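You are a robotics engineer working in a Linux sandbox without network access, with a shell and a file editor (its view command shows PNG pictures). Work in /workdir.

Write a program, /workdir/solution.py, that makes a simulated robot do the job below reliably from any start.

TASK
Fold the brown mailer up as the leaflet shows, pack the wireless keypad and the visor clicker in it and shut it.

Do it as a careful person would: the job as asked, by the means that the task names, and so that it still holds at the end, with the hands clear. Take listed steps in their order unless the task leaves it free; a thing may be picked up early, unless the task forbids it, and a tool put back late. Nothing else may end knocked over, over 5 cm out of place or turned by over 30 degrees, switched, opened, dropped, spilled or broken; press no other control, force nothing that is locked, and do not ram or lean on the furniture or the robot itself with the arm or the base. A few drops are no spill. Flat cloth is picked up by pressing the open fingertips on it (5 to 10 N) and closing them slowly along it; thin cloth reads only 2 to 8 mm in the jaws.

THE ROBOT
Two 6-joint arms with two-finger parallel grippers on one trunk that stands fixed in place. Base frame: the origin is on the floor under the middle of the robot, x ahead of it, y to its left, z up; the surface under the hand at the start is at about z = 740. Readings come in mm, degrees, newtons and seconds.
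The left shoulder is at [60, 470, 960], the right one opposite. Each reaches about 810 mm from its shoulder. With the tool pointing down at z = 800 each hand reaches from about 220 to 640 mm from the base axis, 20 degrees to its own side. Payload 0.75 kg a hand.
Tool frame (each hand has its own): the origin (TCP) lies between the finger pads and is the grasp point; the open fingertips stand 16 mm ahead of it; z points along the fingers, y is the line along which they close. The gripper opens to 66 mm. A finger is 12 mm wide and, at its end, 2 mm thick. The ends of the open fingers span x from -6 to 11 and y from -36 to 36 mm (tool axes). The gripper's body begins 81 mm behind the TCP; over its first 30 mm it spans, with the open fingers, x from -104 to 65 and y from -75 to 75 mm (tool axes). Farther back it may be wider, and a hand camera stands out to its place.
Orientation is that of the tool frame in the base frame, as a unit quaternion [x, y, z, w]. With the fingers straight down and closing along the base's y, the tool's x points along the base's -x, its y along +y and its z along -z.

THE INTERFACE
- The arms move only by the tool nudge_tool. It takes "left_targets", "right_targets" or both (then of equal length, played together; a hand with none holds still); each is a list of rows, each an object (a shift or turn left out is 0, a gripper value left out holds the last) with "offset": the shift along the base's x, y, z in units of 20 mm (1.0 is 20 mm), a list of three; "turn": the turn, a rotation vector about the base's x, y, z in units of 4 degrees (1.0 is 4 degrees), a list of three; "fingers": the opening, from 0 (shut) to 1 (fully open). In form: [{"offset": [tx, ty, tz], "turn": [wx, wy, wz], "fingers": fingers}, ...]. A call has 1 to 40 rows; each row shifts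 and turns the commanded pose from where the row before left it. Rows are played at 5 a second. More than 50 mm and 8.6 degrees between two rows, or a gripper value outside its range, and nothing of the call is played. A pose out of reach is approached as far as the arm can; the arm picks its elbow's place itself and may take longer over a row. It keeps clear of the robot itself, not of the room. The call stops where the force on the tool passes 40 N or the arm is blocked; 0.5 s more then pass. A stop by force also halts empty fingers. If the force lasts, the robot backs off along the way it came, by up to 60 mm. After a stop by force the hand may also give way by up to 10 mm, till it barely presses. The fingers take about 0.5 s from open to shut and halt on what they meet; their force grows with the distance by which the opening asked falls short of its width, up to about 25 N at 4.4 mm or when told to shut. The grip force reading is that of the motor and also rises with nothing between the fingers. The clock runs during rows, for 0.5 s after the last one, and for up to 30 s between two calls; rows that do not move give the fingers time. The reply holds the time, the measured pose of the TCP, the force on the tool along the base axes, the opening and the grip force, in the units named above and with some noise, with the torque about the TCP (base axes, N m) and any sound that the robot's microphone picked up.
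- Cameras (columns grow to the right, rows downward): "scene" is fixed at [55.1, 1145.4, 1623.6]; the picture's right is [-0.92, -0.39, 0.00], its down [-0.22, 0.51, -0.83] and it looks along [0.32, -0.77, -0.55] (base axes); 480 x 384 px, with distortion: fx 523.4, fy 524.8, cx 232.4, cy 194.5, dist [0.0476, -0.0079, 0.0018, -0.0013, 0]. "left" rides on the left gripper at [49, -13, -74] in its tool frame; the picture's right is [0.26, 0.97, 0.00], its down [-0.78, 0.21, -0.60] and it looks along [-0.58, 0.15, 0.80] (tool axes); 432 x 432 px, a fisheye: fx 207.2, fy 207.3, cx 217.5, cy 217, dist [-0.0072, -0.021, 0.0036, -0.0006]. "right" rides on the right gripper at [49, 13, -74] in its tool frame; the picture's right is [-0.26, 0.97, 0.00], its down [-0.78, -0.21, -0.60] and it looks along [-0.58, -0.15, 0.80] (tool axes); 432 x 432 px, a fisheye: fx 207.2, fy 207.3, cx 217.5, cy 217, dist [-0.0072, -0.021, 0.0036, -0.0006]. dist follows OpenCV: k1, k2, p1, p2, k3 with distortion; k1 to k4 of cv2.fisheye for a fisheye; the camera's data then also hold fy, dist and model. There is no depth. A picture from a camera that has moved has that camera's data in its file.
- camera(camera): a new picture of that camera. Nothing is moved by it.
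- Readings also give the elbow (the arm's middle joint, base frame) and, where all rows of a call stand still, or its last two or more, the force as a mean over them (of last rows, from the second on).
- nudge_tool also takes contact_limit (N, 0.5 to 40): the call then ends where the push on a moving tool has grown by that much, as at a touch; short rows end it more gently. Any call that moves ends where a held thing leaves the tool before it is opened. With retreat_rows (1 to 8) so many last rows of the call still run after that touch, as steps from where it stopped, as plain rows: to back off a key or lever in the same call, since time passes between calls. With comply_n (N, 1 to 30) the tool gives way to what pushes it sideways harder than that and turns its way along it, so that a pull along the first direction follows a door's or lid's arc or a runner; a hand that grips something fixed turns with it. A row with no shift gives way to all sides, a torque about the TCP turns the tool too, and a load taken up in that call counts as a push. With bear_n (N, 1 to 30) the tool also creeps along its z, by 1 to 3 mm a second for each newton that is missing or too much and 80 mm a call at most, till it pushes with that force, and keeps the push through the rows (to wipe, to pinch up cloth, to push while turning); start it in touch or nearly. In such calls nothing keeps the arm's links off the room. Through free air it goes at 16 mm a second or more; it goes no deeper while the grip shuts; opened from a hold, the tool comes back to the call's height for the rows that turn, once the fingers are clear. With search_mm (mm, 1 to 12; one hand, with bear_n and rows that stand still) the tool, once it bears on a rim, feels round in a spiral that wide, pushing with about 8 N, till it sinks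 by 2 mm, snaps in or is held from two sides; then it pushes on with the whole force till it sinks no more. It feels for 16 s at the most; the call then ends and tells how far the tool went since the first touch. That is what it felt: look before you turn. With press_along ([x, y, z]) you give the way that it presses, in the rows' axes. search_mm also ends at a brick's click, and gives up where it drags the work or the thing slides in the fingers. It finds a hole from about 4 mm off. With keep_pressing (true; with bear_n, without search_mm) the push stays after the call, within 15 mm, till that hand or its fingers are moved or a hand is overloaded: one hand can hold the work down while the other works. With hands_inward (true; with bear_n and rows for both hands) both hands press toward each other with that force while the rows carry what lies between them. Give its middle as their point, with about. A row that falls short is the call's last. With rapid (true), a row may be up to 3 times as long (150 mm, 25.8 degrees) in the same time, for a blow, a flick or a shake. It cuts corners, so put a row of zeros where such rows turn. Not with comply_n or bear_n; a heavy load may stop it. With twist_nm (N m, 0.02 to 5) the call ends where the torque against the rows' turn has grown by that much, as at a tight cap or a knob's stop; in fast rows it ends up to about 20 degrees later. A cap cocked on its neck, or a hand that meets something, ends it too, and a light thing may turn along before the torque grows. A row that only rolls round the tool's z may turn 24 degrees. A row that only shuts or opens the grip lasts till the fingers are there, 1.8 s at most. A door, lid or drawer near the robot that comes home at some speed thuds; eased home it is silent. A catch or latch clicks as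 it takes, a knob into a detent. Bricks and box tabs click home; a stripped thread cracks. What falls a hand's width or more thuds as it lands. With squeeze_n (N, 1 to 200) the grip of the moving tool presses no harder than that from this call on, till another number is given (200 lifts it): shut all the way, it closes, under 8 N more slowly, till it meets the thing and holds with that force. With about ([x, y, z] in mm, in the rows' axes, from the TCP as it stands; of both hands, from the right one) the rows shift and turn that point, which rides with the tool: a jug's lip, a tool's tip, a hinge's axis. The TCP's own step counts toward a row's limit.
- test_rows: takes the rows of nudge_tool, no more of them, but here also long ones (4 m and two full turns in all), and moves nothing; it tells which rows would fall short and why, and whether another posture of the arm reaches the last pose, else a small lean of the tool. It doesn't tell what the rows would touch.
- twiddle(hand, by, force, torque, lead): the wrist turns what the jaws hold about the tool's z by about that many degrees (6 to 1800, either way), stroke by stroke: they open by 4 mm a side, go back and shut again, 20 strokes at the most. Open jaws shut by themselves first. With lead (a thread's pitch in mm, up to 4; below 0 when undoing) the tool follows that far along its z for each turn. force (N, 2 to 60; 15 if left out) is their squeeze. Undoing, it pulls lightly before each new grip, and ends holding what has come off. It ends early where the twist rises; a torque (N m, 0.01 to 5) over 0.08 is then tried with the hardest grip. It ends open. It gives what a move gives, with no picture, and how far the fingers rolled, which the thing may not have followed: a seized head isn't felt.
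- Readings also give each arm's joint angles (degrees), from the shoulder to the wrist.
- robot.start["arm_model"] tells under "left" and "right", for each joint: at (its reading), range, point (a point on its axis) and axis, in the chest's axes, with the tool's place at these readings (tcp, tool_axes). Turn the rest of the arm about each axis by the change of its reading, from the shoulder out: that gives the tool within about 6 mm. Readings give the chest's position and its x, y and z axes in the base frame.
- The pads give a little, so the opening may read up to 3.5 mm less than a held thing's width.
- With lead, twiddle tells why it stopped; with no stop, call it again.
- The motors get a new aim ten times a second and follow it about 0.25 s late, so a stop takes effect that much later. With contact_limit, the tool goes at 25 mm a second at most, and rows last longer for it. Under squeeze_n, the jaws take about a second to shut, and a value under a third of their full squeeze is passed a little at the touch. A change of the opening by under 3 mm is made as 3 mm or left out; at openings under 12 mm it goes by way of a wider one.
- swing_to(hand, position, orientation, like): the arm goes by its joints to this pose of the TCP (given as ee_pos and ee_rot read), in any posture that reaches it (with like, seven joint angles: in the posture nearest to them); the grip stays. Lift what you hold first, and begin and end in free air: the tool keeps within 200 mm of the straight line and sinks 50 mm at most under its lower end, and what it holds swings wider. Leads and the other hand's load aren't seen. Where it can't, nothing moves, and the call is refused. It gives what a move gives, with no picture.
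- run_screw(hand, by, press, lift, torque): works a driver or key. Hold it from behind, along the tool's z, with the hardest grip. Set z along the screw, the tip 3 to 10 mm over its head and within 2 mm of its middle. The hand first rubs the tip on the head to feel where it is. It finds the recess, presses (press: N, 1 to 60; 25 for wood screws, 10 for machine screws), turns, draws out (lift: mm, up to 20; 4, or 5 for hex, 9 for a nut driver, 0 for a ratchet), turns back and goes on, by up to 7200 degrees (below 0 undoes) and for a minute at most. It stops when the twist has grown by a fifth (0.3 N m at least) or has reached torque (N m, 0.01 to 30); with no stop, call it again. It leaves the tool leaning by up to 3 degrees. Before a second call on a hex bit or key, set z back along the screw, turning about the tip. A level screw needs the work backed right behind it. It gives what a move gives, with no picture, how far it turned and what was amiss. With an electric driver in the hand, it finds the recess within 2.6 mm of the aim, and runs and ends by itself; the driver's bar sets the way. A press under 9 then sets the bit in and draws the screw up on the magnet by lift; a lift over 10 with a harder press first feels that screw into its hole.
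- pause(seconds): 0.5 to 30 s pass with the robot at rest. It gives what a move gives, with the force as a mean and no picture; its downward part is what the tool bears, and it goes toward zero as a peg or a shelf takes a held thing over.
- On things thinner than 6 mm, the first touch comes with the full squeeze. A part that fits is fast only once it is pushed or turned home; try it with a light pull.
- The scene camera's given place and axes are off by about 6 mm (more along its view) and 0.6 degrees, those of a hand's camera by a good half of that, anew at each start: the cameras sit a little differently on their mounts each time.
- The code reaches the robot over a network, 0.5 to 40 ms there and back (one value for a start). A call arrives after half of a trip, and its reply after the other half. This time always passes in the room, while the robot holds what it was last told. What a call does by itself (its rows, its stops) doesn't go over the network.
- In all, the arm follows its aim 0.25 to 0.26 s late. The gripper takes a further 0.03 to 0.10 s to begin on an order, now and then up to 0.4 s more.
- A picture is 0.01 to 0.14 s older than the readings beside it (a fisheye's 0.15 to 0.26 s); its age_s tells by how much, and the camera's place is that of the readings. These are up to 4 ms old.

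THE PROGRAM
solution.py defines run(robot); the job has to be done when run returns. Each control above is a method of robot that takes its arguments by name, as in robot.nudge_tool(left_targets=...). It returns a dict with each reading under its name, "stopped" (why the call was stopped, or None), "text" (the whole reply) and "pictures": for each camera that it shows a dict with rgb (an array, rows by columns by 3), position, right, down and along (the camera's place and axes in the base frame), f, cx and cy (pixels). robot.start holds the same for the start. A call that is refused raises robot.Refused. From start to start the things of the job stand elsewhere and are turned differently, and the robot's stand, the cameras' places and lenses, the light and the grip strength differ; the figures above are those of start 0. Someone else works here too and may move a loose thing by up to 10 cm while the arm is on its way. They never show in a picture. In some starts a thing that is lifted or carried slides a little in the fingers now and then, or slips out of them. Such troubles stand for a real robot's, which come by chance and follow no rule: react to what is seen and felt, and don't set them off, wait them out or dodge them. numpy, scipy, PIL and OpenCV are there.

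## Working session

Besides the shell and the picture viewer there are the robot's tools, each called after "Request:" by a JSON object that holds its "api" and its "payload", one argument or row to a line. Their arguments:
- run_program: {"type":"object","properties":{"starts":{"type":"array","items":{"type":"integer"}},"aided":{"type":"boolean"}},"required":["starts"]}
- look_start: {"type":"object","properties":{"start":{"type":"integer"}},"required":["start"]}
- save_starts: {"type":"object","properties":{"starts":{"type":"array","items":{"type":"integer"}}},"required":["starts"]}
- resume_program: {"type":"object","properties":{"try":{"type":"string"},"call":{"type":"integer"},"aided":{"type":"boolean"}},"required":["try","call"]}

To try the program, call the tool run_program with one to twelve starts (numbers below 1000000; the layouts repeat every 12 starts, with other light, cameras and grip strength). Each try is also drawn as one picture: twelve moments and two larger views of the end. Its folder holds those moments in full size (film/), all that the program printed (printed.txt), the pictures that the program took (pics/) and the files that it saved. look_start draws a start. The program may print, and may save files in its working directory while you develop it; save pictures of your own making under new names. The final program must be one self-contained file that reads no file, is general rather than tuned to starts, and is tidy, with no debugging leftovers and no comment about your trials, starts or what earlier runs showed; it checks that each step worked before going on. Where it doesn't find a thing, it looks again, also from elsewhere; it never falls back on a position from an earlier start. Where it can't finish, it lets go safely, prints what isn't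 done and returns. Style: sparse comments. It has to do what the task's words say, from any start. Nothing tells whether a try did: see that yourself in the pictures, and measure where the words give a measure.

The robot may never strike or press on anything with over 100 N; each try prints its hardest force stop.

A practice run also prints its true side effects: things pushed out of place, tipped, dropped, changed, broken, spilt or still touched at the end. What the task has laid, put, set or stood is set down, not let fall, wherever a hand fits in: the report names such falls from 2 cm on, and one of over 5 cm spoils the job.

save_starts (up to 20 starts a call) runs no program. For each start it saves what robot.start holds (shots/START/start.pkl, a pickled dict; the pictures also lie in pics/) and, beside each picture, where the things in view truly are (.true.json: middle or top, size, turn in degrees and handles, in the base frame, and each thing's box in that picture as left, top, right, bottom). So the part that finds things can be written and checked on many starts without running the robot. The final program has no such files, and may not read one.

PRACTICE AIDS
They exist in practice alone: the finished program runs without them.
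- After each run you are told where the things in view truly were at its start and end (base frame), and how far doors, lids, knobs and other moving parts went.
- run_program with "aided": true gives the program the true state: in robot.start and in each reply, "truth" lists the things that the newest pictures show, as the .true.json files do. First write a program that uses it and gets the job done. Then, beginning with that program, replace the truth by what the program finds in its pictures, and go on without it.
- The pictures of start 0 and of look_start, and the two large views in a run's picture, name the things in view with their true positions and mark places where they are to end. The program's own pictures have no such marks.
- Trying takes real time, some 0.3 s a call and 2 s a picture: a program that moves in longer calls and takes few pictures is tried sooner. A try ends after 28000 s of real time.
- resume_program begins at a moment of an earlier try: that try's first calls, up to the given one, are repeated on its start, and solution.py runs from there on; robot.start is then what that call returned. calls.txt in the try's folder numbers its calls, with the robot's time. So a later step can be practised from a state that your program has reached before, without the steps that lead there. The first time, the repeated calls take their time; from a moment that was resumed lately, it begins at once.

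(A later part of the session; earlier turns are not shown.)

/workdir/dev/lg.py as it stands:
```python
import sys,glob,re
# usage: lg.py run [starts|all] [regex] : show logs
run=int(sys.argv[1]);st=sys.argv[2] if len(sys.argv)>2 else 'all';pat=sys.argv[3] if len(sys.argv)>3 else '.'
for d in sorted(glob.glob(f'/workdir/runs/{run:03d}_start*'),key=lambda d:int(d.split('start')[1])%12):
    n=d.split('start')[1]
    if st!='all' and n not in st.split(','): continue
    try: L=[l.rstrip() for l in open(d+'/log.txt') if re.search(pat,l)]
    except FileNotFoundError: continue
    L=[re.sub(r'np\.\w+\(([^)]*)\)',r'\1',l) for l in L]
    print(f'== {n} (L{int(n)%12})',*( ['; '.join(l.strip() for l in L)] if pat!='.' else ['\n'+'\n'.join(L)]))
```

```bash
cd /workdir; python3 dev/lg.py 66 78 | cut -c1-230
```

```text
== 78 (L6) 
/workdir/runs/066_start78
calibrated [ 337.4   99.5 -110.4] 0.3 26
item clicker [440.6 373.   81.3] [0.88, 0.65]
item keypad [ 480.6 -178.9   14.3] [0.84, 0.61]
MARK 0 call 71 t 126 cpu 18
spot [386. -22.] -91.0
blank [337.5  99.8] -110.4 scene 277 0.95
item clicker [440.7 374.4  83.2] [0.92, 0.73]
item keypad [ 480.8 -178.2   14.1] [0.89, 0.5]
item keypad [ 480.  -177.9   14. ] [0.83, 0.48]
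aside keypad (554, -236, 0) (0, 0, 0)
blank [337.6  99.5] -110.5 scene 278 0.95
item clicker [441.  374.2  83.5] [0.92, 0.73]
item keypad [ 556.3 -237.5   -0.4] [0.82, 0.51]
slide [-125.    0.    3.] [125.   0.   3.] (0, 0)
  slid [array([ 0.3,  1.6, -1.1]), array([ 1.4, -3.5,  0.3])]
blank [381.6 -12.6] -94.0 scene 293 0.97
item clicker [441.  374.5  83.5] [0.92, 0.72]
item keypad [ 555.9 -237.2   -0.1] [0.74, 0.48]
slide [-125.    0.    3.] [125.   0.   3.] (0, 0)
  slid [array([-0.3,  0.4, -0.3]), array([0.3, 0.5, 0.1])]
blank [387.1 -22.7] -90.9 scene 293 0.96
item clicker [441.1 374.5  83.5] [0.92, 0.73]
item keypad [ 556.  -237.4    0.2] [0.63, 0.5]
[186] make_room: box=379,-27,-92 Ltop=1 Rtop=1 | saw  0.80
MARK 1 call 186 t 301 cpu 30
[203] back_wall: box=379,-28,-92 | saw  0.69
  hook z 0.2 in -1.6 up -2.3 6.0
[223] lift: box=380,-29,-93 back=7 lid=-2 Rwing=-1 | saw back=7 Rbe=-1 0.64
  [240] ODD stopped in row 3 (right hand): the held thing left the tool; the commanded pose is now the measured one
[248] back_wall: box=380,-30,-94 back=75 front=1 lid=-1 Rbe=9 | saw back=76 Rbe=13 0.67
MARK 2 call 250 t 394 cpu 32
[267] front_wall: box=380,-31,-94 | saw  0.76
  hook z -0.6 in 0.8 up -1.2 6.0
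[286] lift: front=25 | saw front=22 0.75
[302] front_wall: back=74 | saw front=19 0.63 OFF front=19/25
[320] front_wall: box=381,-30,-93 front=95 Lfe=-41 Ltop=0 Rfe=-41 | saw front=92 Lfe=-39 Rfe=-40 back=75 0.79
MARK 3 call 320 t 509 cpu 34
[338] hold_middle: box=381,-29,-93 | saw  0.73
[353] ear: box=381,-28,-94 back=65 Lbe=83 | saw Lbe=84 back=66 0.83
[368] ear: box=382,-28,-93 front=89 Lfe=86 | saw Lfe=88 front=100 0.78 OFF front=100/89
MARK 4 call 368 t 591 cpu 36
[389] hold_middle: box=383,-29,-93 | saw  0.72
[404] ear: back=64 Rbe=84 | saw Rbe=84 back=64 0.76
[418] ear: front=88 Rfe=86 | saw Rfe=87 front=88 0.74
MARK 5 call 418 t 682 cpu 38
  hook z 0.3 in -0.3 up -2.8 6.0
[438] lift: Router=12 Rtop=0 | saw Router=12 Rtop=-1 Rinner=-3 0.73
[456] raise_side: Lfe=85 Rinner=1 Router=50 Rtop=1 | saw Router=42 Rtop=11 Rinner=7 0.67 OFF Router=42/50
[478] curl_side: Rinner=2 Router=51 Rtop=39 | saw Router=51 Rtop=17 Rinner=28 back=64 front=87 0.84 OFF Rtop=17/39 Rinner=28/2
  CORRECTED
[498] u2: box=384,-29,-94 back=92 Lbe=80 lid=0 Rbe=89 Rfe=89 Rinner=20 Router=84 Rtop=88 | r tip [66.3 -6.7 48.9] aim [64.8 -8.  47.5] F [ 7.9 -4.3  2.9] w 56.2
[501] u3: Rinner=40 Router=86 Rtop=84 | r tip [67.9 -5.2 38.9] aim [63.5 -8.  36.2] F [11.1 -5.6  5.8] w 48.4
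[506] u5: box=384,-28,-94 back=91 Lbe=82 Rinner=61 Router=88 Rtop=85 | r tip [71.4 -5.5 28.4] aim [72.2 -8.  25. ] F [ 5.8 -1.9  3.7] w 37.8
[509] close: TILT 1 box=384,-26,-94 Lbe=85 Louter=1 Rbe=90 Rfe=90 Rinner=72 Router=90 Rtop=90 | r tip [76.  -6.4 32.7] aim [80.  -8.  29.1] F [-11.4   4.9  -3.9] w 21.4
  [510] ODD stopped in row 4 (right hand): the held thing left the tool; the commanded pose is now the measured one
[514] close: box=385,-27,-93 front=87 Lbe=83 Rinner=109 Rtop=69 | r tip [82.7 -3.6 35.2] aim [85.5 -8.  29.6] F [-4.7  3.4 -2.1] w 10.9
[517] seat: box=385,-27,-94 Rinner=111 | r tip [83.  -4.  35.1] aim [85.5 -8.  29.6] F [-6.6  4.3 -0.1] w 8.6
[523] S10 N20: box=384,-29,-94 Lbe=78 Louter=0 Rinner=110 Rtop=70 | r tip [86.2 -7.5 18.8] aim [82.9 -3.7 35.4] F [-7.1  3.9 10.2] w 9.4
[526] seat:  | r tip [85.5 -7.7 18.5] aim [86.2 -7.5 18.8] F [ 2.9 -2.1  0.2] w 9.4
[532] S14 N29: box=383,-31,-94 Lbe=74 | r tip [ 88.4 -10.7   4.2] aim [85.4 -7.6 18.8] F [-1.6  0.1 21.5] w 9.0
[535] seat: Lbe=75 | r tip [ 87.9 -11.1   3.7] aim [ 88.4 -10.7   4.2] F [ 3.7 -3.4  0.8] w 9.0
[541] S200 N29: box=384,-31,-94 Lbe=74 | r tip [ 88.5 -10.    4.3] aim [ 87.8 -10.6   4.1] F [ 6.5 -5.3 37.2] w 8.6
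[544] seat: Lbe=75 | r tip [ 87.9 -10.7   3.7] aim [ 88.5 -10.    4.3] F [ 2.4 -2.3  1.7] w 8.6
[550] S7 N16: box=384,-31,-93 Rinner=111 | r tip [88.3 -9.7  4.3] aim [ 88.  -10.6   3.9] F [ 0.7 -1.5 26.8] w 9.0
[562] side_wall: box=388,-37,-93 back=90 Lbe=69 Linner=1 Ltop=1 Rbe=86 Rfe=86 Rinner=66 Router=51 Rtop=50 | saw Router=50 Rtop=56 Rinner=60 0.66 OFF Lbe=84/69
Trying to roll the right side wall in: the right side wall does not lock
   ^ at 562 ['side_wall']
[565] failed:  | r tip [218.7 -44.7 212.7] aim [218.6 -46.3 212. ] F [-2.4  4.9  0.5] w 65.5
[571] recover: back=76 Rbe=84 Rtop=49 | saw Router=50 Rtop=54 Rinner=61 back=77 0.73 OFF Lbe=83/69
[580] recover: Router=50 | saw Router=50 Rtop=55 Rinner=58 back=76 0.79
The mailer stays where it is: the hands cannot slide the mailer
[600] u2: TILT 1 box=393,-4,-94 back=86 Rinner=92 Router=56 Rtop=26 | r tip [62.4 -5.3 57.6] aim [64.8 -8.  47.5] F [10.1 -5.8 11.6] w 59.7
[603] u3: TILT 1 box=394,-3,-94 Lwing=1 Rbe=93 Rinner=98 Router=60 Rtop=21 | r tip [57.  -4.3 57.8] aim [63.5 -8.  36.2] F [12.6 -9.7 21.7] w 58.9
[608] u5: TILT 1 Lwing=0 Rbe=94 Rfe=88 Rinner=92 Rtop=27 | r tip [57.1 -3.1 52.5] aim [72.2 -8.  25. ] F [ 3.3 -4.6 21.4] w 59.3
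[611] close: box=393,-15,-93 Lwing=-1 | r tip [68.6 -3.8 52.1] aim [80.  -8.  33.7] F [-10.1   4.1   8.1] w 59.3
[614] close: box=393,-22,-93 Rfe=87 | r tip [75.3 -3.4 51.9] aim [85.5 -8.  34.2] F [-8.3  3.1  5.8] w 59.3
[617] seat:  | r tip [75.5 -3.4 52. ] aim [85.5 -8.  34.2] F [-9.7  3.8  6.8] w 59.3
[623] S10 N20: box=392,-23,-93 Rbe=92 Rfe=85 Rinner=87 Router=59 Rtop=32 | r tip [78.3 -3.2 50.3] aim [77.7 -3.6 50.8] F [ 1.8 -0.9 20.3] w 58.9
[626] seat: Rbe=93 Rfe=86 Rinner=86 Rtop=33 | r tip [77.9 -3.8 49.7] aim [78.3 -3.2 50.3] F [ 2.2 -1.5 -2.3] w 58.9
[632] S14 N29: Rbe=92 Rinner=89 Rtop=30 | r tip [78.8 -2.7 49.4] aim [77.9 -3.4 50. ] F [ 1.1 -0.5 27.5] w 58.5
[635] seat: Rinner=88 | r tip [78.2 -3.1 48.9] aim [78.8 -2.7 49.4] F [-0.2 -0.3  0.4] w 58.5
[641] S200 N29: box=393,-24,-93 Rbe=91 Rinner=91 Rtop=28 | r tip [79.3 -1.8 49.2] aim [78.5 -2.6 49.1] F [ 2.  -1.8 30.4] w 58.1
[644] seat:  | r tip [78.6 -2.6 48.6] aim [79.3 -1.8 49.2] F [ 2.5 -2.8 -0.5] w 58.1
[650] S7 N16: Rbe=92 Rinner=86 Rtop=33 | r tip [79.1 -1.7 48.4] aim [78.6 -1.7 49.1] F [ 2.8 -2.4 18.2] w 58.9
  [654] ODD heard: thud
  [655] ODD heard: thud
[661] side_wall: TILT 141 box=557,-754,-49 back=68 front=43 Lbe=67 Lfe=-8 Louter=10 Ltop=5 Rbe=82 Rfe=87 Rinner=93 Router=47 Rtop=16 | saw Router=75 Rtop=70 Rinner=60 0.05  FIT [-651.9  343.5] -44.4
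Traceback (most recent call last):
  File "solution.py", line 2472, in play
    try: ok = W.attempt(*step)
              ~~~~~~~~~^^^^^^^
  File "solution.py", line 2336, in attempt
    step(*args)
    ~~~~^^^^^^^
  File "solution.py", line 2014, in side_wall
    self.see(*SIDE_CREASES, closely=H.clicks == clicks)
    ~~~~~~~~^^^^^^^^^^^^^^^^^^^^^^^^^^^^^^^^^^^^^^^^^^^
  File "solution.py", line 2440, in see
    assert R.truth['brown mailer'].get('tilt', 0) < 40, 'box tipped'
           ^^^^^^^^^^^^^^^^^^^^^^^^^^^^^^^^^^^^^^^^^^^
AssertionError: box tipped
CRASH AssertionError('box tipped') in ['attempt', 'side_wall', 'see']
FAILED step 6 roll the right side wall in at call 661 t 1026
```

```bash
cd /workdir; for s in 75 82; do python3 dev/lg.py 66 $s | sed -n '/MARK 6/,$p' | cut -c1-200 | head -60; done
```

```text
MARK 6 call 635 t 980 cpu 41
[649] hold_middle: box=376,13,-90 | saw  0.73
  hook z -4.0 in -0.6 up -2.7 0.0
[668] lift: back=88 front=89 Lbe=81 Louter=10 | saw Louter=11 Ltop=-2 Linner=-3 0.68
[687] raise_side: Lbe=85 Lfe=86 Linner=1 Louter=49 Ltop=3 Rtop=93 | saw Louter=49 Ltop=1 Linner=5 0.71
[710] curl_side: box=377,12,-91 Louter=50 Ltop=24 | saw Louter=50 Ltop=18 Linner=9 back=87 front=89 0.72
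[734] u2: box=377,12,-90 Lbe=90 Lfe=90 Linner=9 Louter=89 Ltop=94 Rtop=94 | l tip [65.5 -8.  48.3] aim [64.8 -8.  47.5] F [ 3.2 -2.8  3.4] w 55.4
[737] u3: Linner=18 Louter=90 Ltop=100 | l tip [66.4 -6.8 40.2] aim [63.5 -8.  36.2] F [10.9 -5.8  6.7] w 47.5
[742] u5: Linner=43 Ltop=99 | l tip [72.5 -5.9 29. ] aim [72.2 -8.  25. ] F [ 6.6 -2.6  5.8] w 37.0
  [743] ODD stopped in row 5 (left hand): the held thing left the tool; the commanded pose is now the measured one
[747] close: box=378,11,-91 Linner=74 Ltop=89 | l tip [79.9 -4.7 31.8] aim [80.  -8.  29.7] F [ 0.3  0.8 -0.8] w 19.5
[750] close: TILT 1 Linner=89 Ltop=79 | l tip [81.2 -4.9 33.5] aim [85.5 -8.  30.2] F [-9.2  6.  -0.1] w 16.2
[753] seat: TILT 1 Linner=90 Ltop=77 | l tip [81.4 -4.9 33.6] aim [85.5 -8.  30.2] F [-9.2  5.8 -0.1] w 15.8
[759] S10 N20: Lbe=89 Lfe=89 Linner=91 Louter=89 Ltop=78 | l tip [83.5 -4.9 31.3] aim [82.1 -4.8 34.1] F [ 3.7 -3.2 21.4] w 16.2
[762] seat: Linner=92 | l tip [83.1 -5.2 30.9] aim [83.5 -4.9 31.3] F [ 5.2 -3.3 -0.2] w 15.8
[768] S14 N29: Lbe=90 Lfe=90 Linner=104 Louter=90 Ltop=71 | l tip [84.6 -5.5 22.1] aim [83.2 -4.3 31.6] F [-3.2  2.4 23.5] w 13.2
[771] seat: box=378,10,-91 Linner=110 Ltop=70 | l tip [84.7 -5.4 21.7] aim [84.6 -5.5 22.1] F [ 3.2 -1.2  0.3] w 9.2
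[777] S200 N29: Linner=106 Ltop=74 | l tip [84.9 -4.5 21.5] aim [84.7 -5.2 21.6] F [-0.9 -0.2 36. ] w 8.6
[780] seat:  | l tip [84.2 -5.  20.9] aim [84.9 -4.5 21.5] F [ 5.9 -3.7  2. ] w 8.6
  [783] ODD heard: click, click
[786] S7 N16: Linner=99 Ltop=81 | l tip [85.1 -7.8 10.6] aim [84.3 -5.  21.3] F [-2.9  1.2 10.6] w 9.6
[795] side_wall: back=89 Linner=98 | saw Louter=77 Ltop=78 Linner=109 0.60 OFF Louter=77/90
Trying to roll the left side wall in: the left side wall does not lock
   ^ at 795 ['side_wall']
[798] failed:  | l tip [227.6 -42.5 208. ] aim [226.3 -41.9 212.1] F [ 0.7 -1.1 -2.4] w 65.7
[804] recover:  | saw Louter=91 Ltop=54 Linner=46 back=85 0.65 OFF lid=6/-1 Ltop=54/81 Linner=46/98
  CORRECTED
[813] recover:  | saw Louter=91 Ltop=82 Linner=106 back=87 0.68
[834] move_to: box=363,14,-90 Rinner=87 Rtop=92 | saw  0.69 OFF lid=5/-1
[857] seat: box=364,13,-90 back=90 front=90 Ltop=82 Rinner=86 Rtop=94 | l tip [84.  -7.7 30.5] aim [84.5 -8.  30. ] F [-6.7  3.9 -0.5] w 8.2
[863] S10 N20: box=363,13,-90 Rinner=85 | l tip [84.6 -8.5 28.2] aim [84.1 -7.8 30.8] F [-1.6  1.8 18.6] w 8.9
[866] seat: Rtop=95 | l tip [84.2 -8.8 27.7] aim [84.6 -8.5 28.2] F [-1.7  0.5 -0.1] w 8.9
[872] S14 N29:  | l tip [85.  -9.9 20.5] aim [84.2 -8.9 27.9] F [-7.6  3.9 18.9] w 8.9
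[875] seat:  | l tip [ 84.6 -10.4  20. ] aim [85.  -9.9 20.5] F [-1.3  0.4  0.3] w 8.9
[881] S200 N29:  | l tip [85.  -9.6 20.5] aim [ 84.5 -10.2  20.3] F [ 2.5 -2.  36.3] w 8.2
[884] seat:  | l tip [ 84.2 -10.3  19.7] aim [85.  -9.6 20.5] F [-4.   0.8  1. ] w 8.2
[890] S7 N16: Linner=97 Ltop=83 | l tip [ 84.8 -13.   11.5] aim [ 84.4 -10.2  20. ] F [-4.6  2.2  9.6] w 9.2
[901] side_wall: Linner=96 | saw Louter=91 Ltop=71 Linner=39 0.65 OFF lid=5/-1 Linner=39/96
  CORRECTED
Trying to roll the left side wall in: the left side wall does not lock
   ^ at 901 ['side_wall']
[904] failed: lid=0 | l tip [227.1 -41.9 210.8] aim [226.  -42.5 212. ] F [-3.   6.8 -0.8] w 66.0
[910] recover:  | saw Louter=90 Ltop=70 Linner=119 back=87 0.65 OFF Ltop=70/83 Linner=119/96
  CORRECTED
[918] recover:  | saw Louter=91 Ltop=82 Linner=106 back=87 0.68
[940] seat: box=363,11,-90 Linner=97 Ltop=84 | l tip [83.1 -8.3 29.6] aim [84.5 -8.  30. ] F [-7.5  4.7 -0.6] w 8.2
[946] S10 N20:  | l tip [83.6 -8.5 27.6] aim [83.1 -8.3 30. ] F [-0.7  1.4 18.8] w 8.9
[949] seat:  | l tip [83.1 -8.7 27.1] aim [83.6 -8.5 27.6] F [-1.3  1.4 -0.4] w 8.9
[955] S14 N29:  | l tip [ 84.  -11.6  18.5] aim [83.2 -8.8 27.2] F [-7.8  5.7 18.2] w 8.9
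[958] seat:  | l tip [ 83.4 -11.8  17.8] aim [ 84.  -11.6  18.5] F [-5.6  3.6 -2.1] w 8.6
[964] S200 N29:  | l tip [ 83.8 -11.3  18.2] aim [ 83.5 -12.   17.9] F [ 3.3 -2.4 34.5] w 8.2
[967] seat:  | l tip [ 83.2 -11.9  17.7] aim [ 83.8 -11.3  18.2] F [ 1.3 -0.1 -0.6] w 8.2
[973] S7 N16: Linner=96 | l tip [ 83.7 -13.9   9.4] aim [ 83.2 -11.7  17.7] F [-6.3  3.7  9.1] w 9.2
[984] side_wall:  | saw Louter=90 Ltop=74 Linner=45 0.67 OFF Linner=45/96
  CORRECTED
Trying to roll the left side wall in: the left side wall does not lock
   ^ at 984 ['side_wall']
[987] failed:  | l tip [228.5 -38.7 210.1] aim [227.2 -39.4 212.1] F [-3.1  6.4  0.1] w 66.0
[993] recover: box=362,10,-90 | saw Louter=90 Ltop=65 Linner=124 back=87 0.65 OFF Ltop=65/84 Linner=124/96
  CORRECTED
MARK 6 call 704 t 1066 cpu 50
[721] hold_middle: box=401,-32,-91 | saw  0.72
  hook z -4.0 in -1.2 up -5.2 0.0
[740] lift: box=402,-32,-91 Lbe=80 Louter=8 Ltop=6 Rinner=86 Rtop=94 | saw Louter=8 Ltop=2 Linner=0 0.70
[761] raise_side: box=402,-33,-91 Lbe=84 Lfe=85 Linner=1 Louter=49 Ltop=8 | saw Louter=47 Ltop=14 Linner=0 0.72
[786] curl_side: box=404,-34,-92 front=89 Lbe=85 Lfe=86 Louter=51 Ltop=21 | saw Louter=50 Ltop=16 Linner=9 back=87 front=89 0.75
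[810] u2: Lbe=90 Lfe=90 Linner=9 Louter=90 Ltop=92 Rtop=95 | l tip [64.5 -5.4 48.9] aim [64.8 -8.  47.5] F [ 8.9 -6.6  2.1] w 56.6
[813] u3: Linner=18 Ltop=100 | l tip [66.  -3.9 39.9] aim [63.5 -8.  36.2] F [13.3 -8.9  7. ] w 48.1
  [814] ODD stopped in row 10 (left hand): the held thing left the tool; the commanded pose is now the measured one
[820] u5: box=403,-39,-93 Linner=50 Ltop=99 Rtop=94 | l tip [71.7 -5.1 25. ] aim [72.2 -8.  25. ] F [ 1.2 -0.6  3.2] w 37.8
[823] close: TILT 1 box=402,-37,-92 Lbe=89 Lfe=89 Linner=64 Louter=89 Ltop=97 Rinner=85 | l tip [76.2 -8.9 26.2] aim [80.  -8.  25.7] F [-9.   5.6 -3.3] w 23.8
[826] close: TILT 1 Lbe=90 Lfe=90 Linner=104 Louter=90 Ltop=71 | l tip [81.1 -8.  28.8] aim [85.5 -8.  26.1] F [-13.8   7.6  -1.7] w 12.7
[829] seat: TILT 1 box=402,-38,-92 Linner=110 Rinner=86 | l tip [82.  -7.8 29. ] aim [85.5 -8.  26.1] F [-8.9  4.6 -1.6] w 8.6
  [832] ODD heard: click, click
[835] S10 N20: box=401,-38,-92 Linner=100 Ltop=81 Rinner=85 | l tip [ 83.  -11.4  16.5] aim [82.3 -7.8 29.4] F [-5.7  2.9 14.7] w 9.3
[838] seat:  | l tip [ 82.6 -11.2  16.2] aim [ 83.  -11.4  16.5] F [-3.9  2.3  2.3] w 9.3
[846] side_wall: box=402,-38,-92 back=89 Linner=99 | saw Louter=76 Ltop=77 Linner=111 0.62 OFF Louter=76/90
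Trying to roll the left side wall in: the left side wall does not lock
   ^ at 846 ['side_wall']
[849] failed:  | l tip [230.1 -39.8 209.1] aim [229.5 -37.6 212.1] F [ 0.5 -3.2 -3.1] w 65.9
[855] recover:  | saw Louter=89 Ltop=65 Linner=124 back=86 0.68 OFF lid=6/-0 Ltop=65/81 Linner=124/99
  CORRECTED
[864] recover:  | saw Louter=91 Ltop=78 Linner=111 back=86 0.70
[885] move_to: box=390,-31,-91 Rinner=87 Rtop=93 | saw  0.69 OFF lid=6/-0
[915] seat: box=391,-32,-91 front=90 Rinner=86 Rtop=94 | l tip [84.6 -7.1 31.3] aim [84.5 -8.  30. ] F [-7.6  5.4 -0.4] w 8.4
[921] S10 N20: box=391,-31,-91 back=90 Linner=97 Ltop=84 Rtop=95 | l tip [ 85.4 -10.9  18.2] aim [84.6 -7.  32. ] F [-6.5  3.8 12. ] w 8.9
[924] seat: box=391,-31,-90 | l tip [ 85.1 -11.2  18.5] aim [ 85.4 -10.9  18.2] F [ 4.  -1.5 -1. ] w 8.9
[930] S14 N29: box=390,-31,-90 Linner=96 | l tip [ 85.6 -14.    8. ] aim [ 84.9 -11.1  18.5] F [-6.6  4.1 20.6] w 8.7
[933] seat:  | l tip [ 85.1 -14.3   8.5] aim [ 85.6 -14.    8. ] F [ 2.5 -1.3 -2.9] w 8.7
[939] S200 N29: front=89 | l tip [ 85.5 -13.9   7.9] aim [ 85.  -14.2   8.7] F [ 2.8 -2.3 30.9] w 8.2
[942] seat:  | l tip [ 85.3 -14.1   7.9] aim [ 85.5 -13.9   7.9] F [-1.   0.7 -1. ] w 8.2
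[948] S7 N16:  | l tip [ 85.7 -14.4   6.4] aim [ 85.3 -14.2   8.1] F [-0.4  0.3 18.5] w 8.9
[959] side_wall: Linner=95 Rinner=85 | saw Louter=90 Ltop=62 Linner=58 0.66 OFF lid=6/-0 Ltop=62/84 Linner=58/95
  CORRECTED
Trying to roll the left side wall in: the left side wall does not lock
   ^ at 959 ['side_wall']
[962] failed:  | l tip [224.5 -41.6 212.5] aim [225.9 -43.3 212.1] F [-3.   7.1  0.3] w 65.7
[968] recover:  | saw Louter=89 Ltop=79 Linner=111 back=87 0.66 OFF Linner=111/95
[976] recover:  | saw Louter=91 Ltop=79 Linner=109 back=86 0.67 OFF lid=6/-0 Linner=109/95
[1003] seat: box=391,-31,-90 Linner=96 Ltop=85 Rinner=86 Rtop=94 | l tip [84.9 -6.6 30.9] aim [84.5 -8.  30. ] F [-3.4  2.7 -0.4] w 8.4
[1009] S10 N20: front=90 Linner=95 Ltop=86 | l tip [85.5 -9.5 20. ] aim [85.  -6.6 30.9] F [-7.5  3.8 12.7] w 8.9
[1012] seat:  | l tip [85.2 -9.9 19.8] aim [85.5 -9.5 20. ] F [0.  0.4 0.1] w 8.9
[1018] S14 N29: Linner=94 Rtop=95 | l tip [ 85.8 -12.    9.6] aim [85.2 -9.8 20. ] F [-6.2  3.1 18.4] w 8.7
[1021] seat:  | l tip [ 85.4 -12.3  10.1] aim [ 85.8 -12.    9.6] F [ 1.3 -0.4  0.7] w 8.7
[1027] S200 N29: Linner=95 | l tip [ 85.9 -12.1   9.3] aim [ 85.4 -11.9  10.4] F [-0.8  0.2 32.6] w 8.2
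[1030] seat:  | l tip [ 85.7 -12.4   9.2] aim [ 85.9 -12.1   9.3] F [-5.7  4.6  1.1] w 8.2
[1036] S7 N16: Linner=94 | l tip [ 86.  -13.8   3.5] aim [ 85.7 -12.4   9.3] F [-0.4 -0.5 12.8] w 9.1
[1048] side_wall: box=391,-32,-90 Rtop=94 | saw Louter=90 Ltop=58 Linner=60 0.65 OFF lid=7/-0 Ltop=58/86 Linner=60/94
  CORRECTED
Trying to roll the left side wall in: the left side wall does not lock
   ^ at 1048 ['side_wall']
[1051] failed:  | l tip [225.5 -40.5 212. ] aim [226.8 -40.8 212.1] F [-3.4  6.3  0. ] w 65.9
[1057] recover: Rtop=93 | saw Louter=80 Ltop=80 Linner=107 back=87 0.59 OFF Louter=80/90 Linner=107/94
[1065] recover:  | saw Louter=91 Ltop=86 Linner=102 back=86 0.67 OFF lid=6/-0
[1094] seat: box=391,-30,-90 Rinner=85 Rtop=94 | l tip [86.5 -8.7 30.8] aim [84.5 -8.  30. ] F [-10.5   6.3  -0.5] w 8.4
[1100] S10 N20: box=390,-30,-90 Ltop=87 Rtop=95 | l tip [ 87.5 -11.5  21.8] aim [86.5 -8.7 31.2] F [-7.5  4.2 13.2] w 8.9
[1103] seat:  | l tip [ 87.2 -11.8  21.6] aim [ 87.5 -11.5  21.8] F [-7.1  5.   1. ] w 8.9
[1109] S14 N29: box=390,-29,-90 | l tip [ 87.7 -14.7  14.4] aim [ 87.2 -11.8  21.7] F [-9.9  6.4 18.9] w 8.7
[1112] seat:  | l tip [ 87.3 -15.4  14.9] aim [ 87.7 -14.7  14.4] F [ 2.4 -1.6  0. ] w 8.7
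[1118] S200 N29: box=389,-29,-90 | l tip [ 87.5 -15.4  14.4] aim [ 87.1 -15.4  15.4] F [-0.1  0.  27.7] w 8.4
```

```bash
cd /workdir; for s in 79; do python3 dev/lg.py 66 $s | sed -n '/MARK 1 /,$p' | cut -c1-200 | head -90; done
```

```text
MARK 1 call 213 t 368 cpu 39
[227] back_wall: box=389,-27,-91 | saw  0.69
  hook z 1.3 in -1.6 up -1.8 6.0
[243] lift: box=388,-27,-92 back=7 lid=-2 Rwing=-1 | saw back=7 Rbe=-2 0.67
  [259] ODD stopped in row 9 (left hand): the force on the tool passed its limit at 40 N (the readings are from after the stop); the commanded pose is now the measured one
Trying to raise the back wall: a hand is blocked
   ^ at 259 ['back_wall', 'go', 'run', 'send', 'play', 'lose_track']
[262] failed: box=370,-23,-98 back=88 front=1 lid=0 Rbe=6 Rwing=0 | r tip [72.2 20.8 38.2] aim [72.2 20.8 38.2] F [ 0.5 -1.9  0.5] w 30.0
[271] recover: box=349,-39,-111 back=66 Rwing=1 | saw back=66 Rbe=4 0.68
Trying to raise the back wall: the right hand finds no free way
   ^ at 274 ['recover', 'park', 'look_from', 'travel']
[277] failed: box=348,-39,-112 back=65 | r tip [79.8 86.6 60.1] aim [79.  86.9 61.6] F [-2.   1.4 -4. ] w 29.6
[283] recover: box=348,-44,-115 back=59 Ltop=0 lid=1 Rwing=2 | saw back=60 Rbe=3 0.74
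[293] recover: box=347,-44,-115 | saw back=57 Rbe=5 0.79
slide [-125.    0.    3.] [ 70. -10.   3.] (0, 0)
  slid [array([-0.4,  4.7, -0.6]), array([ 0.7,  1.1, -0.1])]
[330] move_to: box=387,-19,-94 back=51 Ltop=1 lid=0 Rwing=1 | saw  0.81
[344] back_wall:  | saw  0.72
[364] back_wall: back=76 Lbe=-1 Rbe=5 Rwing=0 | saw back=77 Rbe=9 0.65
MARK 2 call 366 t 598 cpu 58
[379] front_wall: box=388,-21,-94 back=75 | saw  0.74
  hook z 0.8 in 0.0 up 1.1 6.0
[396] lift: front=25 | saw front=18 0.74 OFF front=18/25
[413] front_wall: box=389,-21,-94 | saw front=19 0.62 OFF front=19/25
[431] front_wall: front=95 Lfe=-42 Rfe=-42 | saw front=92 Lfe=-38 Rfe=-41 back=75 0.74
MARK 3 call 431 t 710 cpu 61
[448] hold_middle: box=389,-20,-94 back=74 | saw  0.70
[462] ear: back=66 Lbe=82 | saw Lbe=82 back=67 0.78
[476] ear: front=90 Lfe=84 | saw Lfe=86 front=91 0.74
MARK 4 call 476 t 791 cpu 62
[498] hold_middle: box=390,-22,-94 | saw  0.70
[511] ear: box=390,-21,-94 back=64 Rbe=85 | saw Rbe=86 back=63 0.73
[526] ear: front=89 Rbe=84 Rfe=86 | saw Rfe=87 front=90 0.71
MARK 5 call 526 t 882 cpu 64
  hook z 1.4 in -0.7 up -2.1 6.0
[541] lift: Router=1 Rtop=0 | saw Router=1 Rtop=-0 Rinner=0 0.69
  hook z 1.5 in -0.8 up -2.3 6.0
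[557] lift: Router=12 Rtop=-1 | saw Router=11 Rtop=-0 Rinner=-1 0.69
[574] raise_side: box=390,-21,-93 Rbe=85 Rinner=1 Router=50 Rtop=1 | saw Router=49 Rtop=-3 Rinner=12 0.69
[594] curl_side: Rinner=2 Router=51 Rtop=38 | saw Router=51 Rtop=28 Rinner=14 back=64 front=87 0.77
[615] u2: box=392,-13,-94 back=90 Lbe=78 Rbe=90 Rfe=90 Rinner=16 Router=90 Rtop=90 | r tip [64.8 -7.  48.7] aim [64.8 -8.  47.5] F [ 4.5 -1.5  4. ] w 55.5
[618] u3: box=391,-16,-94 back=85 Rinner=30 Rtop=94 | r tip [62.9 -7.  37.9] aim [63.5 -8.  36.2] F [ 5.4 -2.4  3.3] w 46.8
[623] u5: box=391,-17,-94 back=86 Rinner=48 Rtop=98 | r tip [69.6 -8.  26.8] aim [72.2 -8.  25. ] F [ 3.6 -2.1  2.6] w 38.6
  [624] ODD stopped in row 5 (right hand): the held thing left the tool; the commanded pose is now the measured one
[628] close: TILT 2 box=392,-18,-93 back=84 Lbe=76 Louter=2 Rbe=89 Rfe=89 Rinner=76 Router=89 Rtop=89 | r tip [76.7 -5.8 33.4] aim [80.  -8.  27.4] F [-6.7  2.9 -0.9] w 19.5
[631] close: TILT 1 box=391,-22,-93 Lbe=75 Louter=1 Rfe=90 Rinner=81 Rtop=84 | r tip [81.6 -6.8 32.2] aim [85.5 -8.  27.9] F [-8.3  4.5 -0.3] w 18.5
[634] seat: TILT 1 box=391,-23,-93 Rinner=83 Rtop=83 | r tip [81.8 -6.8 32.3] aim [85.5 -8.  27.9] F [-8.   3.7  0.1] w 18.2
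[640] S10 N20: box=390,-25,-93 back=83 Lbe=73 Rfe=89 Rinner=85 Rtop=82 | r tip [85.6 -8.4 25.7] aim [82.7 -6.1 32.5] F [ 0.5  0.3 20.5] w 18.9
[643] seat: Rinner=88 Rtop=80 | r tip [85.6 -8.3 25.9] aim [85.6 -8.4 25.7] F [ 3.  -1.8  2.5] w 18.6
[649] S14 N29: box=388,-29,-93 front=88 Lbe=72 Lfe=83 Louter=0 Ltop=0 Rbe=90 Rfe=90 Rinner=102 Router=90 Rtop=78 | r tip [ 93.6 -13.4   4.7] aim [85.4 -7.9 26. ] F [-0.5  0.6 18.1] w 9.4
[652] seat:  | r tip [ 93.3 -13.4   5.2] aim [ 93.6 -13.4   4.7] F [1.5 0.2 1.5] w 9.4
[658] S200 N29: box=388,-28,-93 Rinner=101 Rtop=79 | r tip [ 92.8 -13.3   4.5] aim [ 92.8 -13.1   5.9] F [-1.2  0.1 37.4] w 9.1
[661] seat: box=388,-27,-93 | r tip [ 92.4 -13.4   5.1] aim [ 92.8 -13.3   4.5] F [ 5.  -1.9  1.7] w 9.0
[667] S7 N16: Rinner=102 | r tip [ 92.2 -13.4   4.7] aim [ 91.9 -13.    5.1] F [ 4.  -2.7 23.8] w 9.4
[679] side_wall: box=391,-17,-94 Rinner=100 | saw Router=91 Rtop=66 Rinner=66 0.65 OFF Rinner=66/100 Rtop=66/79 Lbe=87/72
  CORRECTED
Trying to roll the right side wall in: the right side wall does not lock
   ^ at 679 ['side_wall']
[682] failed:  | r tip [231.5 -38.7 211. ] aim [230.8 -39.4 211.9] F [-3.   6.5 -0.2] w 66.0
[688] recover:  | saw Router=91 Rtop=66 Rinner=125 back=83 0.71 OFF Rinner=125/100 Rtop=66/79
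  CORRECTED
[697] recover:  | saw Router=91 Rtop=64 Rinner=126 back=83 0.75 OFF Rinner=126/100 Rtop=64/79
  CORRECTED
  [707] ODD heard: click, click
[716] seat: box=392,-15,-94 back=91 Lbe=70 Rtop=81 | r tip [84.1 -7.2 31.4] aim [84.5 -8.  30. ] F [-6.4  3.3 -0.6] w 8.6
[722] S10 N20: box=391,-19,-94 Lbe=66 Rinner=99 Rtop=82 | r tip [ 87.9 -10.   21.3] aim [84.1 -7.1 31.6] F [-5.   2.2 12.5] w 8.8
[725] seat:  | r tip [87.9 -9.9 21.5] aim [ 87.9 -10.   21.3] F [-3.4  1.1 -0.2] w 8.8
[731] S14 N29: box=389,-23,-94 Lbe=60 Rinner=97 Rtop=84 | r tip [ 91.9 -14.7   7.5] aim [ 87.9 -10.   21.6] F [-7.   3.7 17. ] w 8.7
[734] seat: Lbe=61 | r tip [ 92.1 -14.6   7.6] aim [ 91.9 -14.7   7.5] F [-7.6  3.5 -1. ] w 8.7
[740] S200 N29: box=388,-24,-94 Lbe=60 Rinner=95 Rtop=86 | r tip [ 92.6 -15.1   7.1] aim [ 92.3 -14.7   7.7] F [-5.8  2.5 26.1] w 8.5
[743] seat:  | r tip [ 92.6 -14.8   7.4] aim [ 92.6 -15.1   7.1] F [-1.4  0.5 -0.5] w 8.5
[749] S7 N16: box=388,-24,-95 | r tip [ 92.9 -15.7   4.5] aim [ 92.5 -15.    7.6] F [-6.7  3.5 15.3] w 9.0
[760] side_wall: box=390,-16,-95 Lbe=66 Rinner=94 | saw Router=92 Rtop=76 Rinner=112 0.67 OFF Rinner=112/94
Trying to roll the right side wall in: the right side wall does not lock
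   ^ at 760 ['side_wall']
[763] failed:  | r tip [226.2 -34.  210.3] aim [226.3 -34.5 211.9] F [-2.8  5.6 -0.4] w 65.9
[769] recover:  | saw Router=91 Rtop=62 Rinner=128 back=90 0.68 OFF Rinner=128/94 Rtop=62/86
  CORRECTED
[777] recover:  | saw Router=91 Rtop=67 Rinner=124 back=91 0.74 OFF Rinner=124/94 Rtop=67/86
  CORRECTED
The mailer stays where it is: the hands cannot slide the mailer
[799] seat: box=392,-15,-97 Lbe=64 | r tip [84.2 -7.6 31.3] aim [84.5 -8.  30. ] F [-8.1  4.2 -0.5] w 8.8
[805] S10 N20: box=390,-18,-96 Lbe=59 Rtop=87 | r tip [ 87.6 -10.   22.7] aim [84.6 -7.5 31.6] F [-4.9  2.2 13.2] w 9.0
[808] seat:  | r tip [87.6 -9.8 22.8] aim [ 87.6 -10.   22.7] F [-1.4  0.5  1. ] w 9.0
[814] S14 N29: box=388,-23,-96 front=89 Lbe=52 Rinner=93 Rtop=88 | r tip [ 92.4 -14.6   8. ] aim [87.5 -9.7 22.8] F [-7.2  4.1 16.6] w 8.8
[817] seat:  | r tip [ 92.4 -14.5   8.1] aim [ 92.4 -14.6   8. ] F [-2.1  0.4  0. ] w 8.8
[823] S200 N29: box=387,-23,-96 Lbe=53 Rinner=91 Rtop=90 | r tip [ 92.6 -14.9   6.5] aim [ 92.4 -14.7   8.1] F [-6.3  3.8 27.8] w 8.5
[826] seat: box=388,-23,-96 | r tip [ 92.6 -14.6   6.7] aim [ 92.6 -14.9   6.5] F [-5.5  2.2  0.6] w 8.5
[832] S7 N16: box=387,-23,-96 | r tip [ 92.6 -15.2   4.4] aim [ 92.6 -14.6   6.7] F [-6.5  3.2 16.4] w 9.0
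[843] side_wall: box=390,-15,-97 Lbe=64 Rinner=90 Rtop=89 | saw Router=92 Rtop=77 Rinner=111 0.69 OFF Rinner=111/90
```

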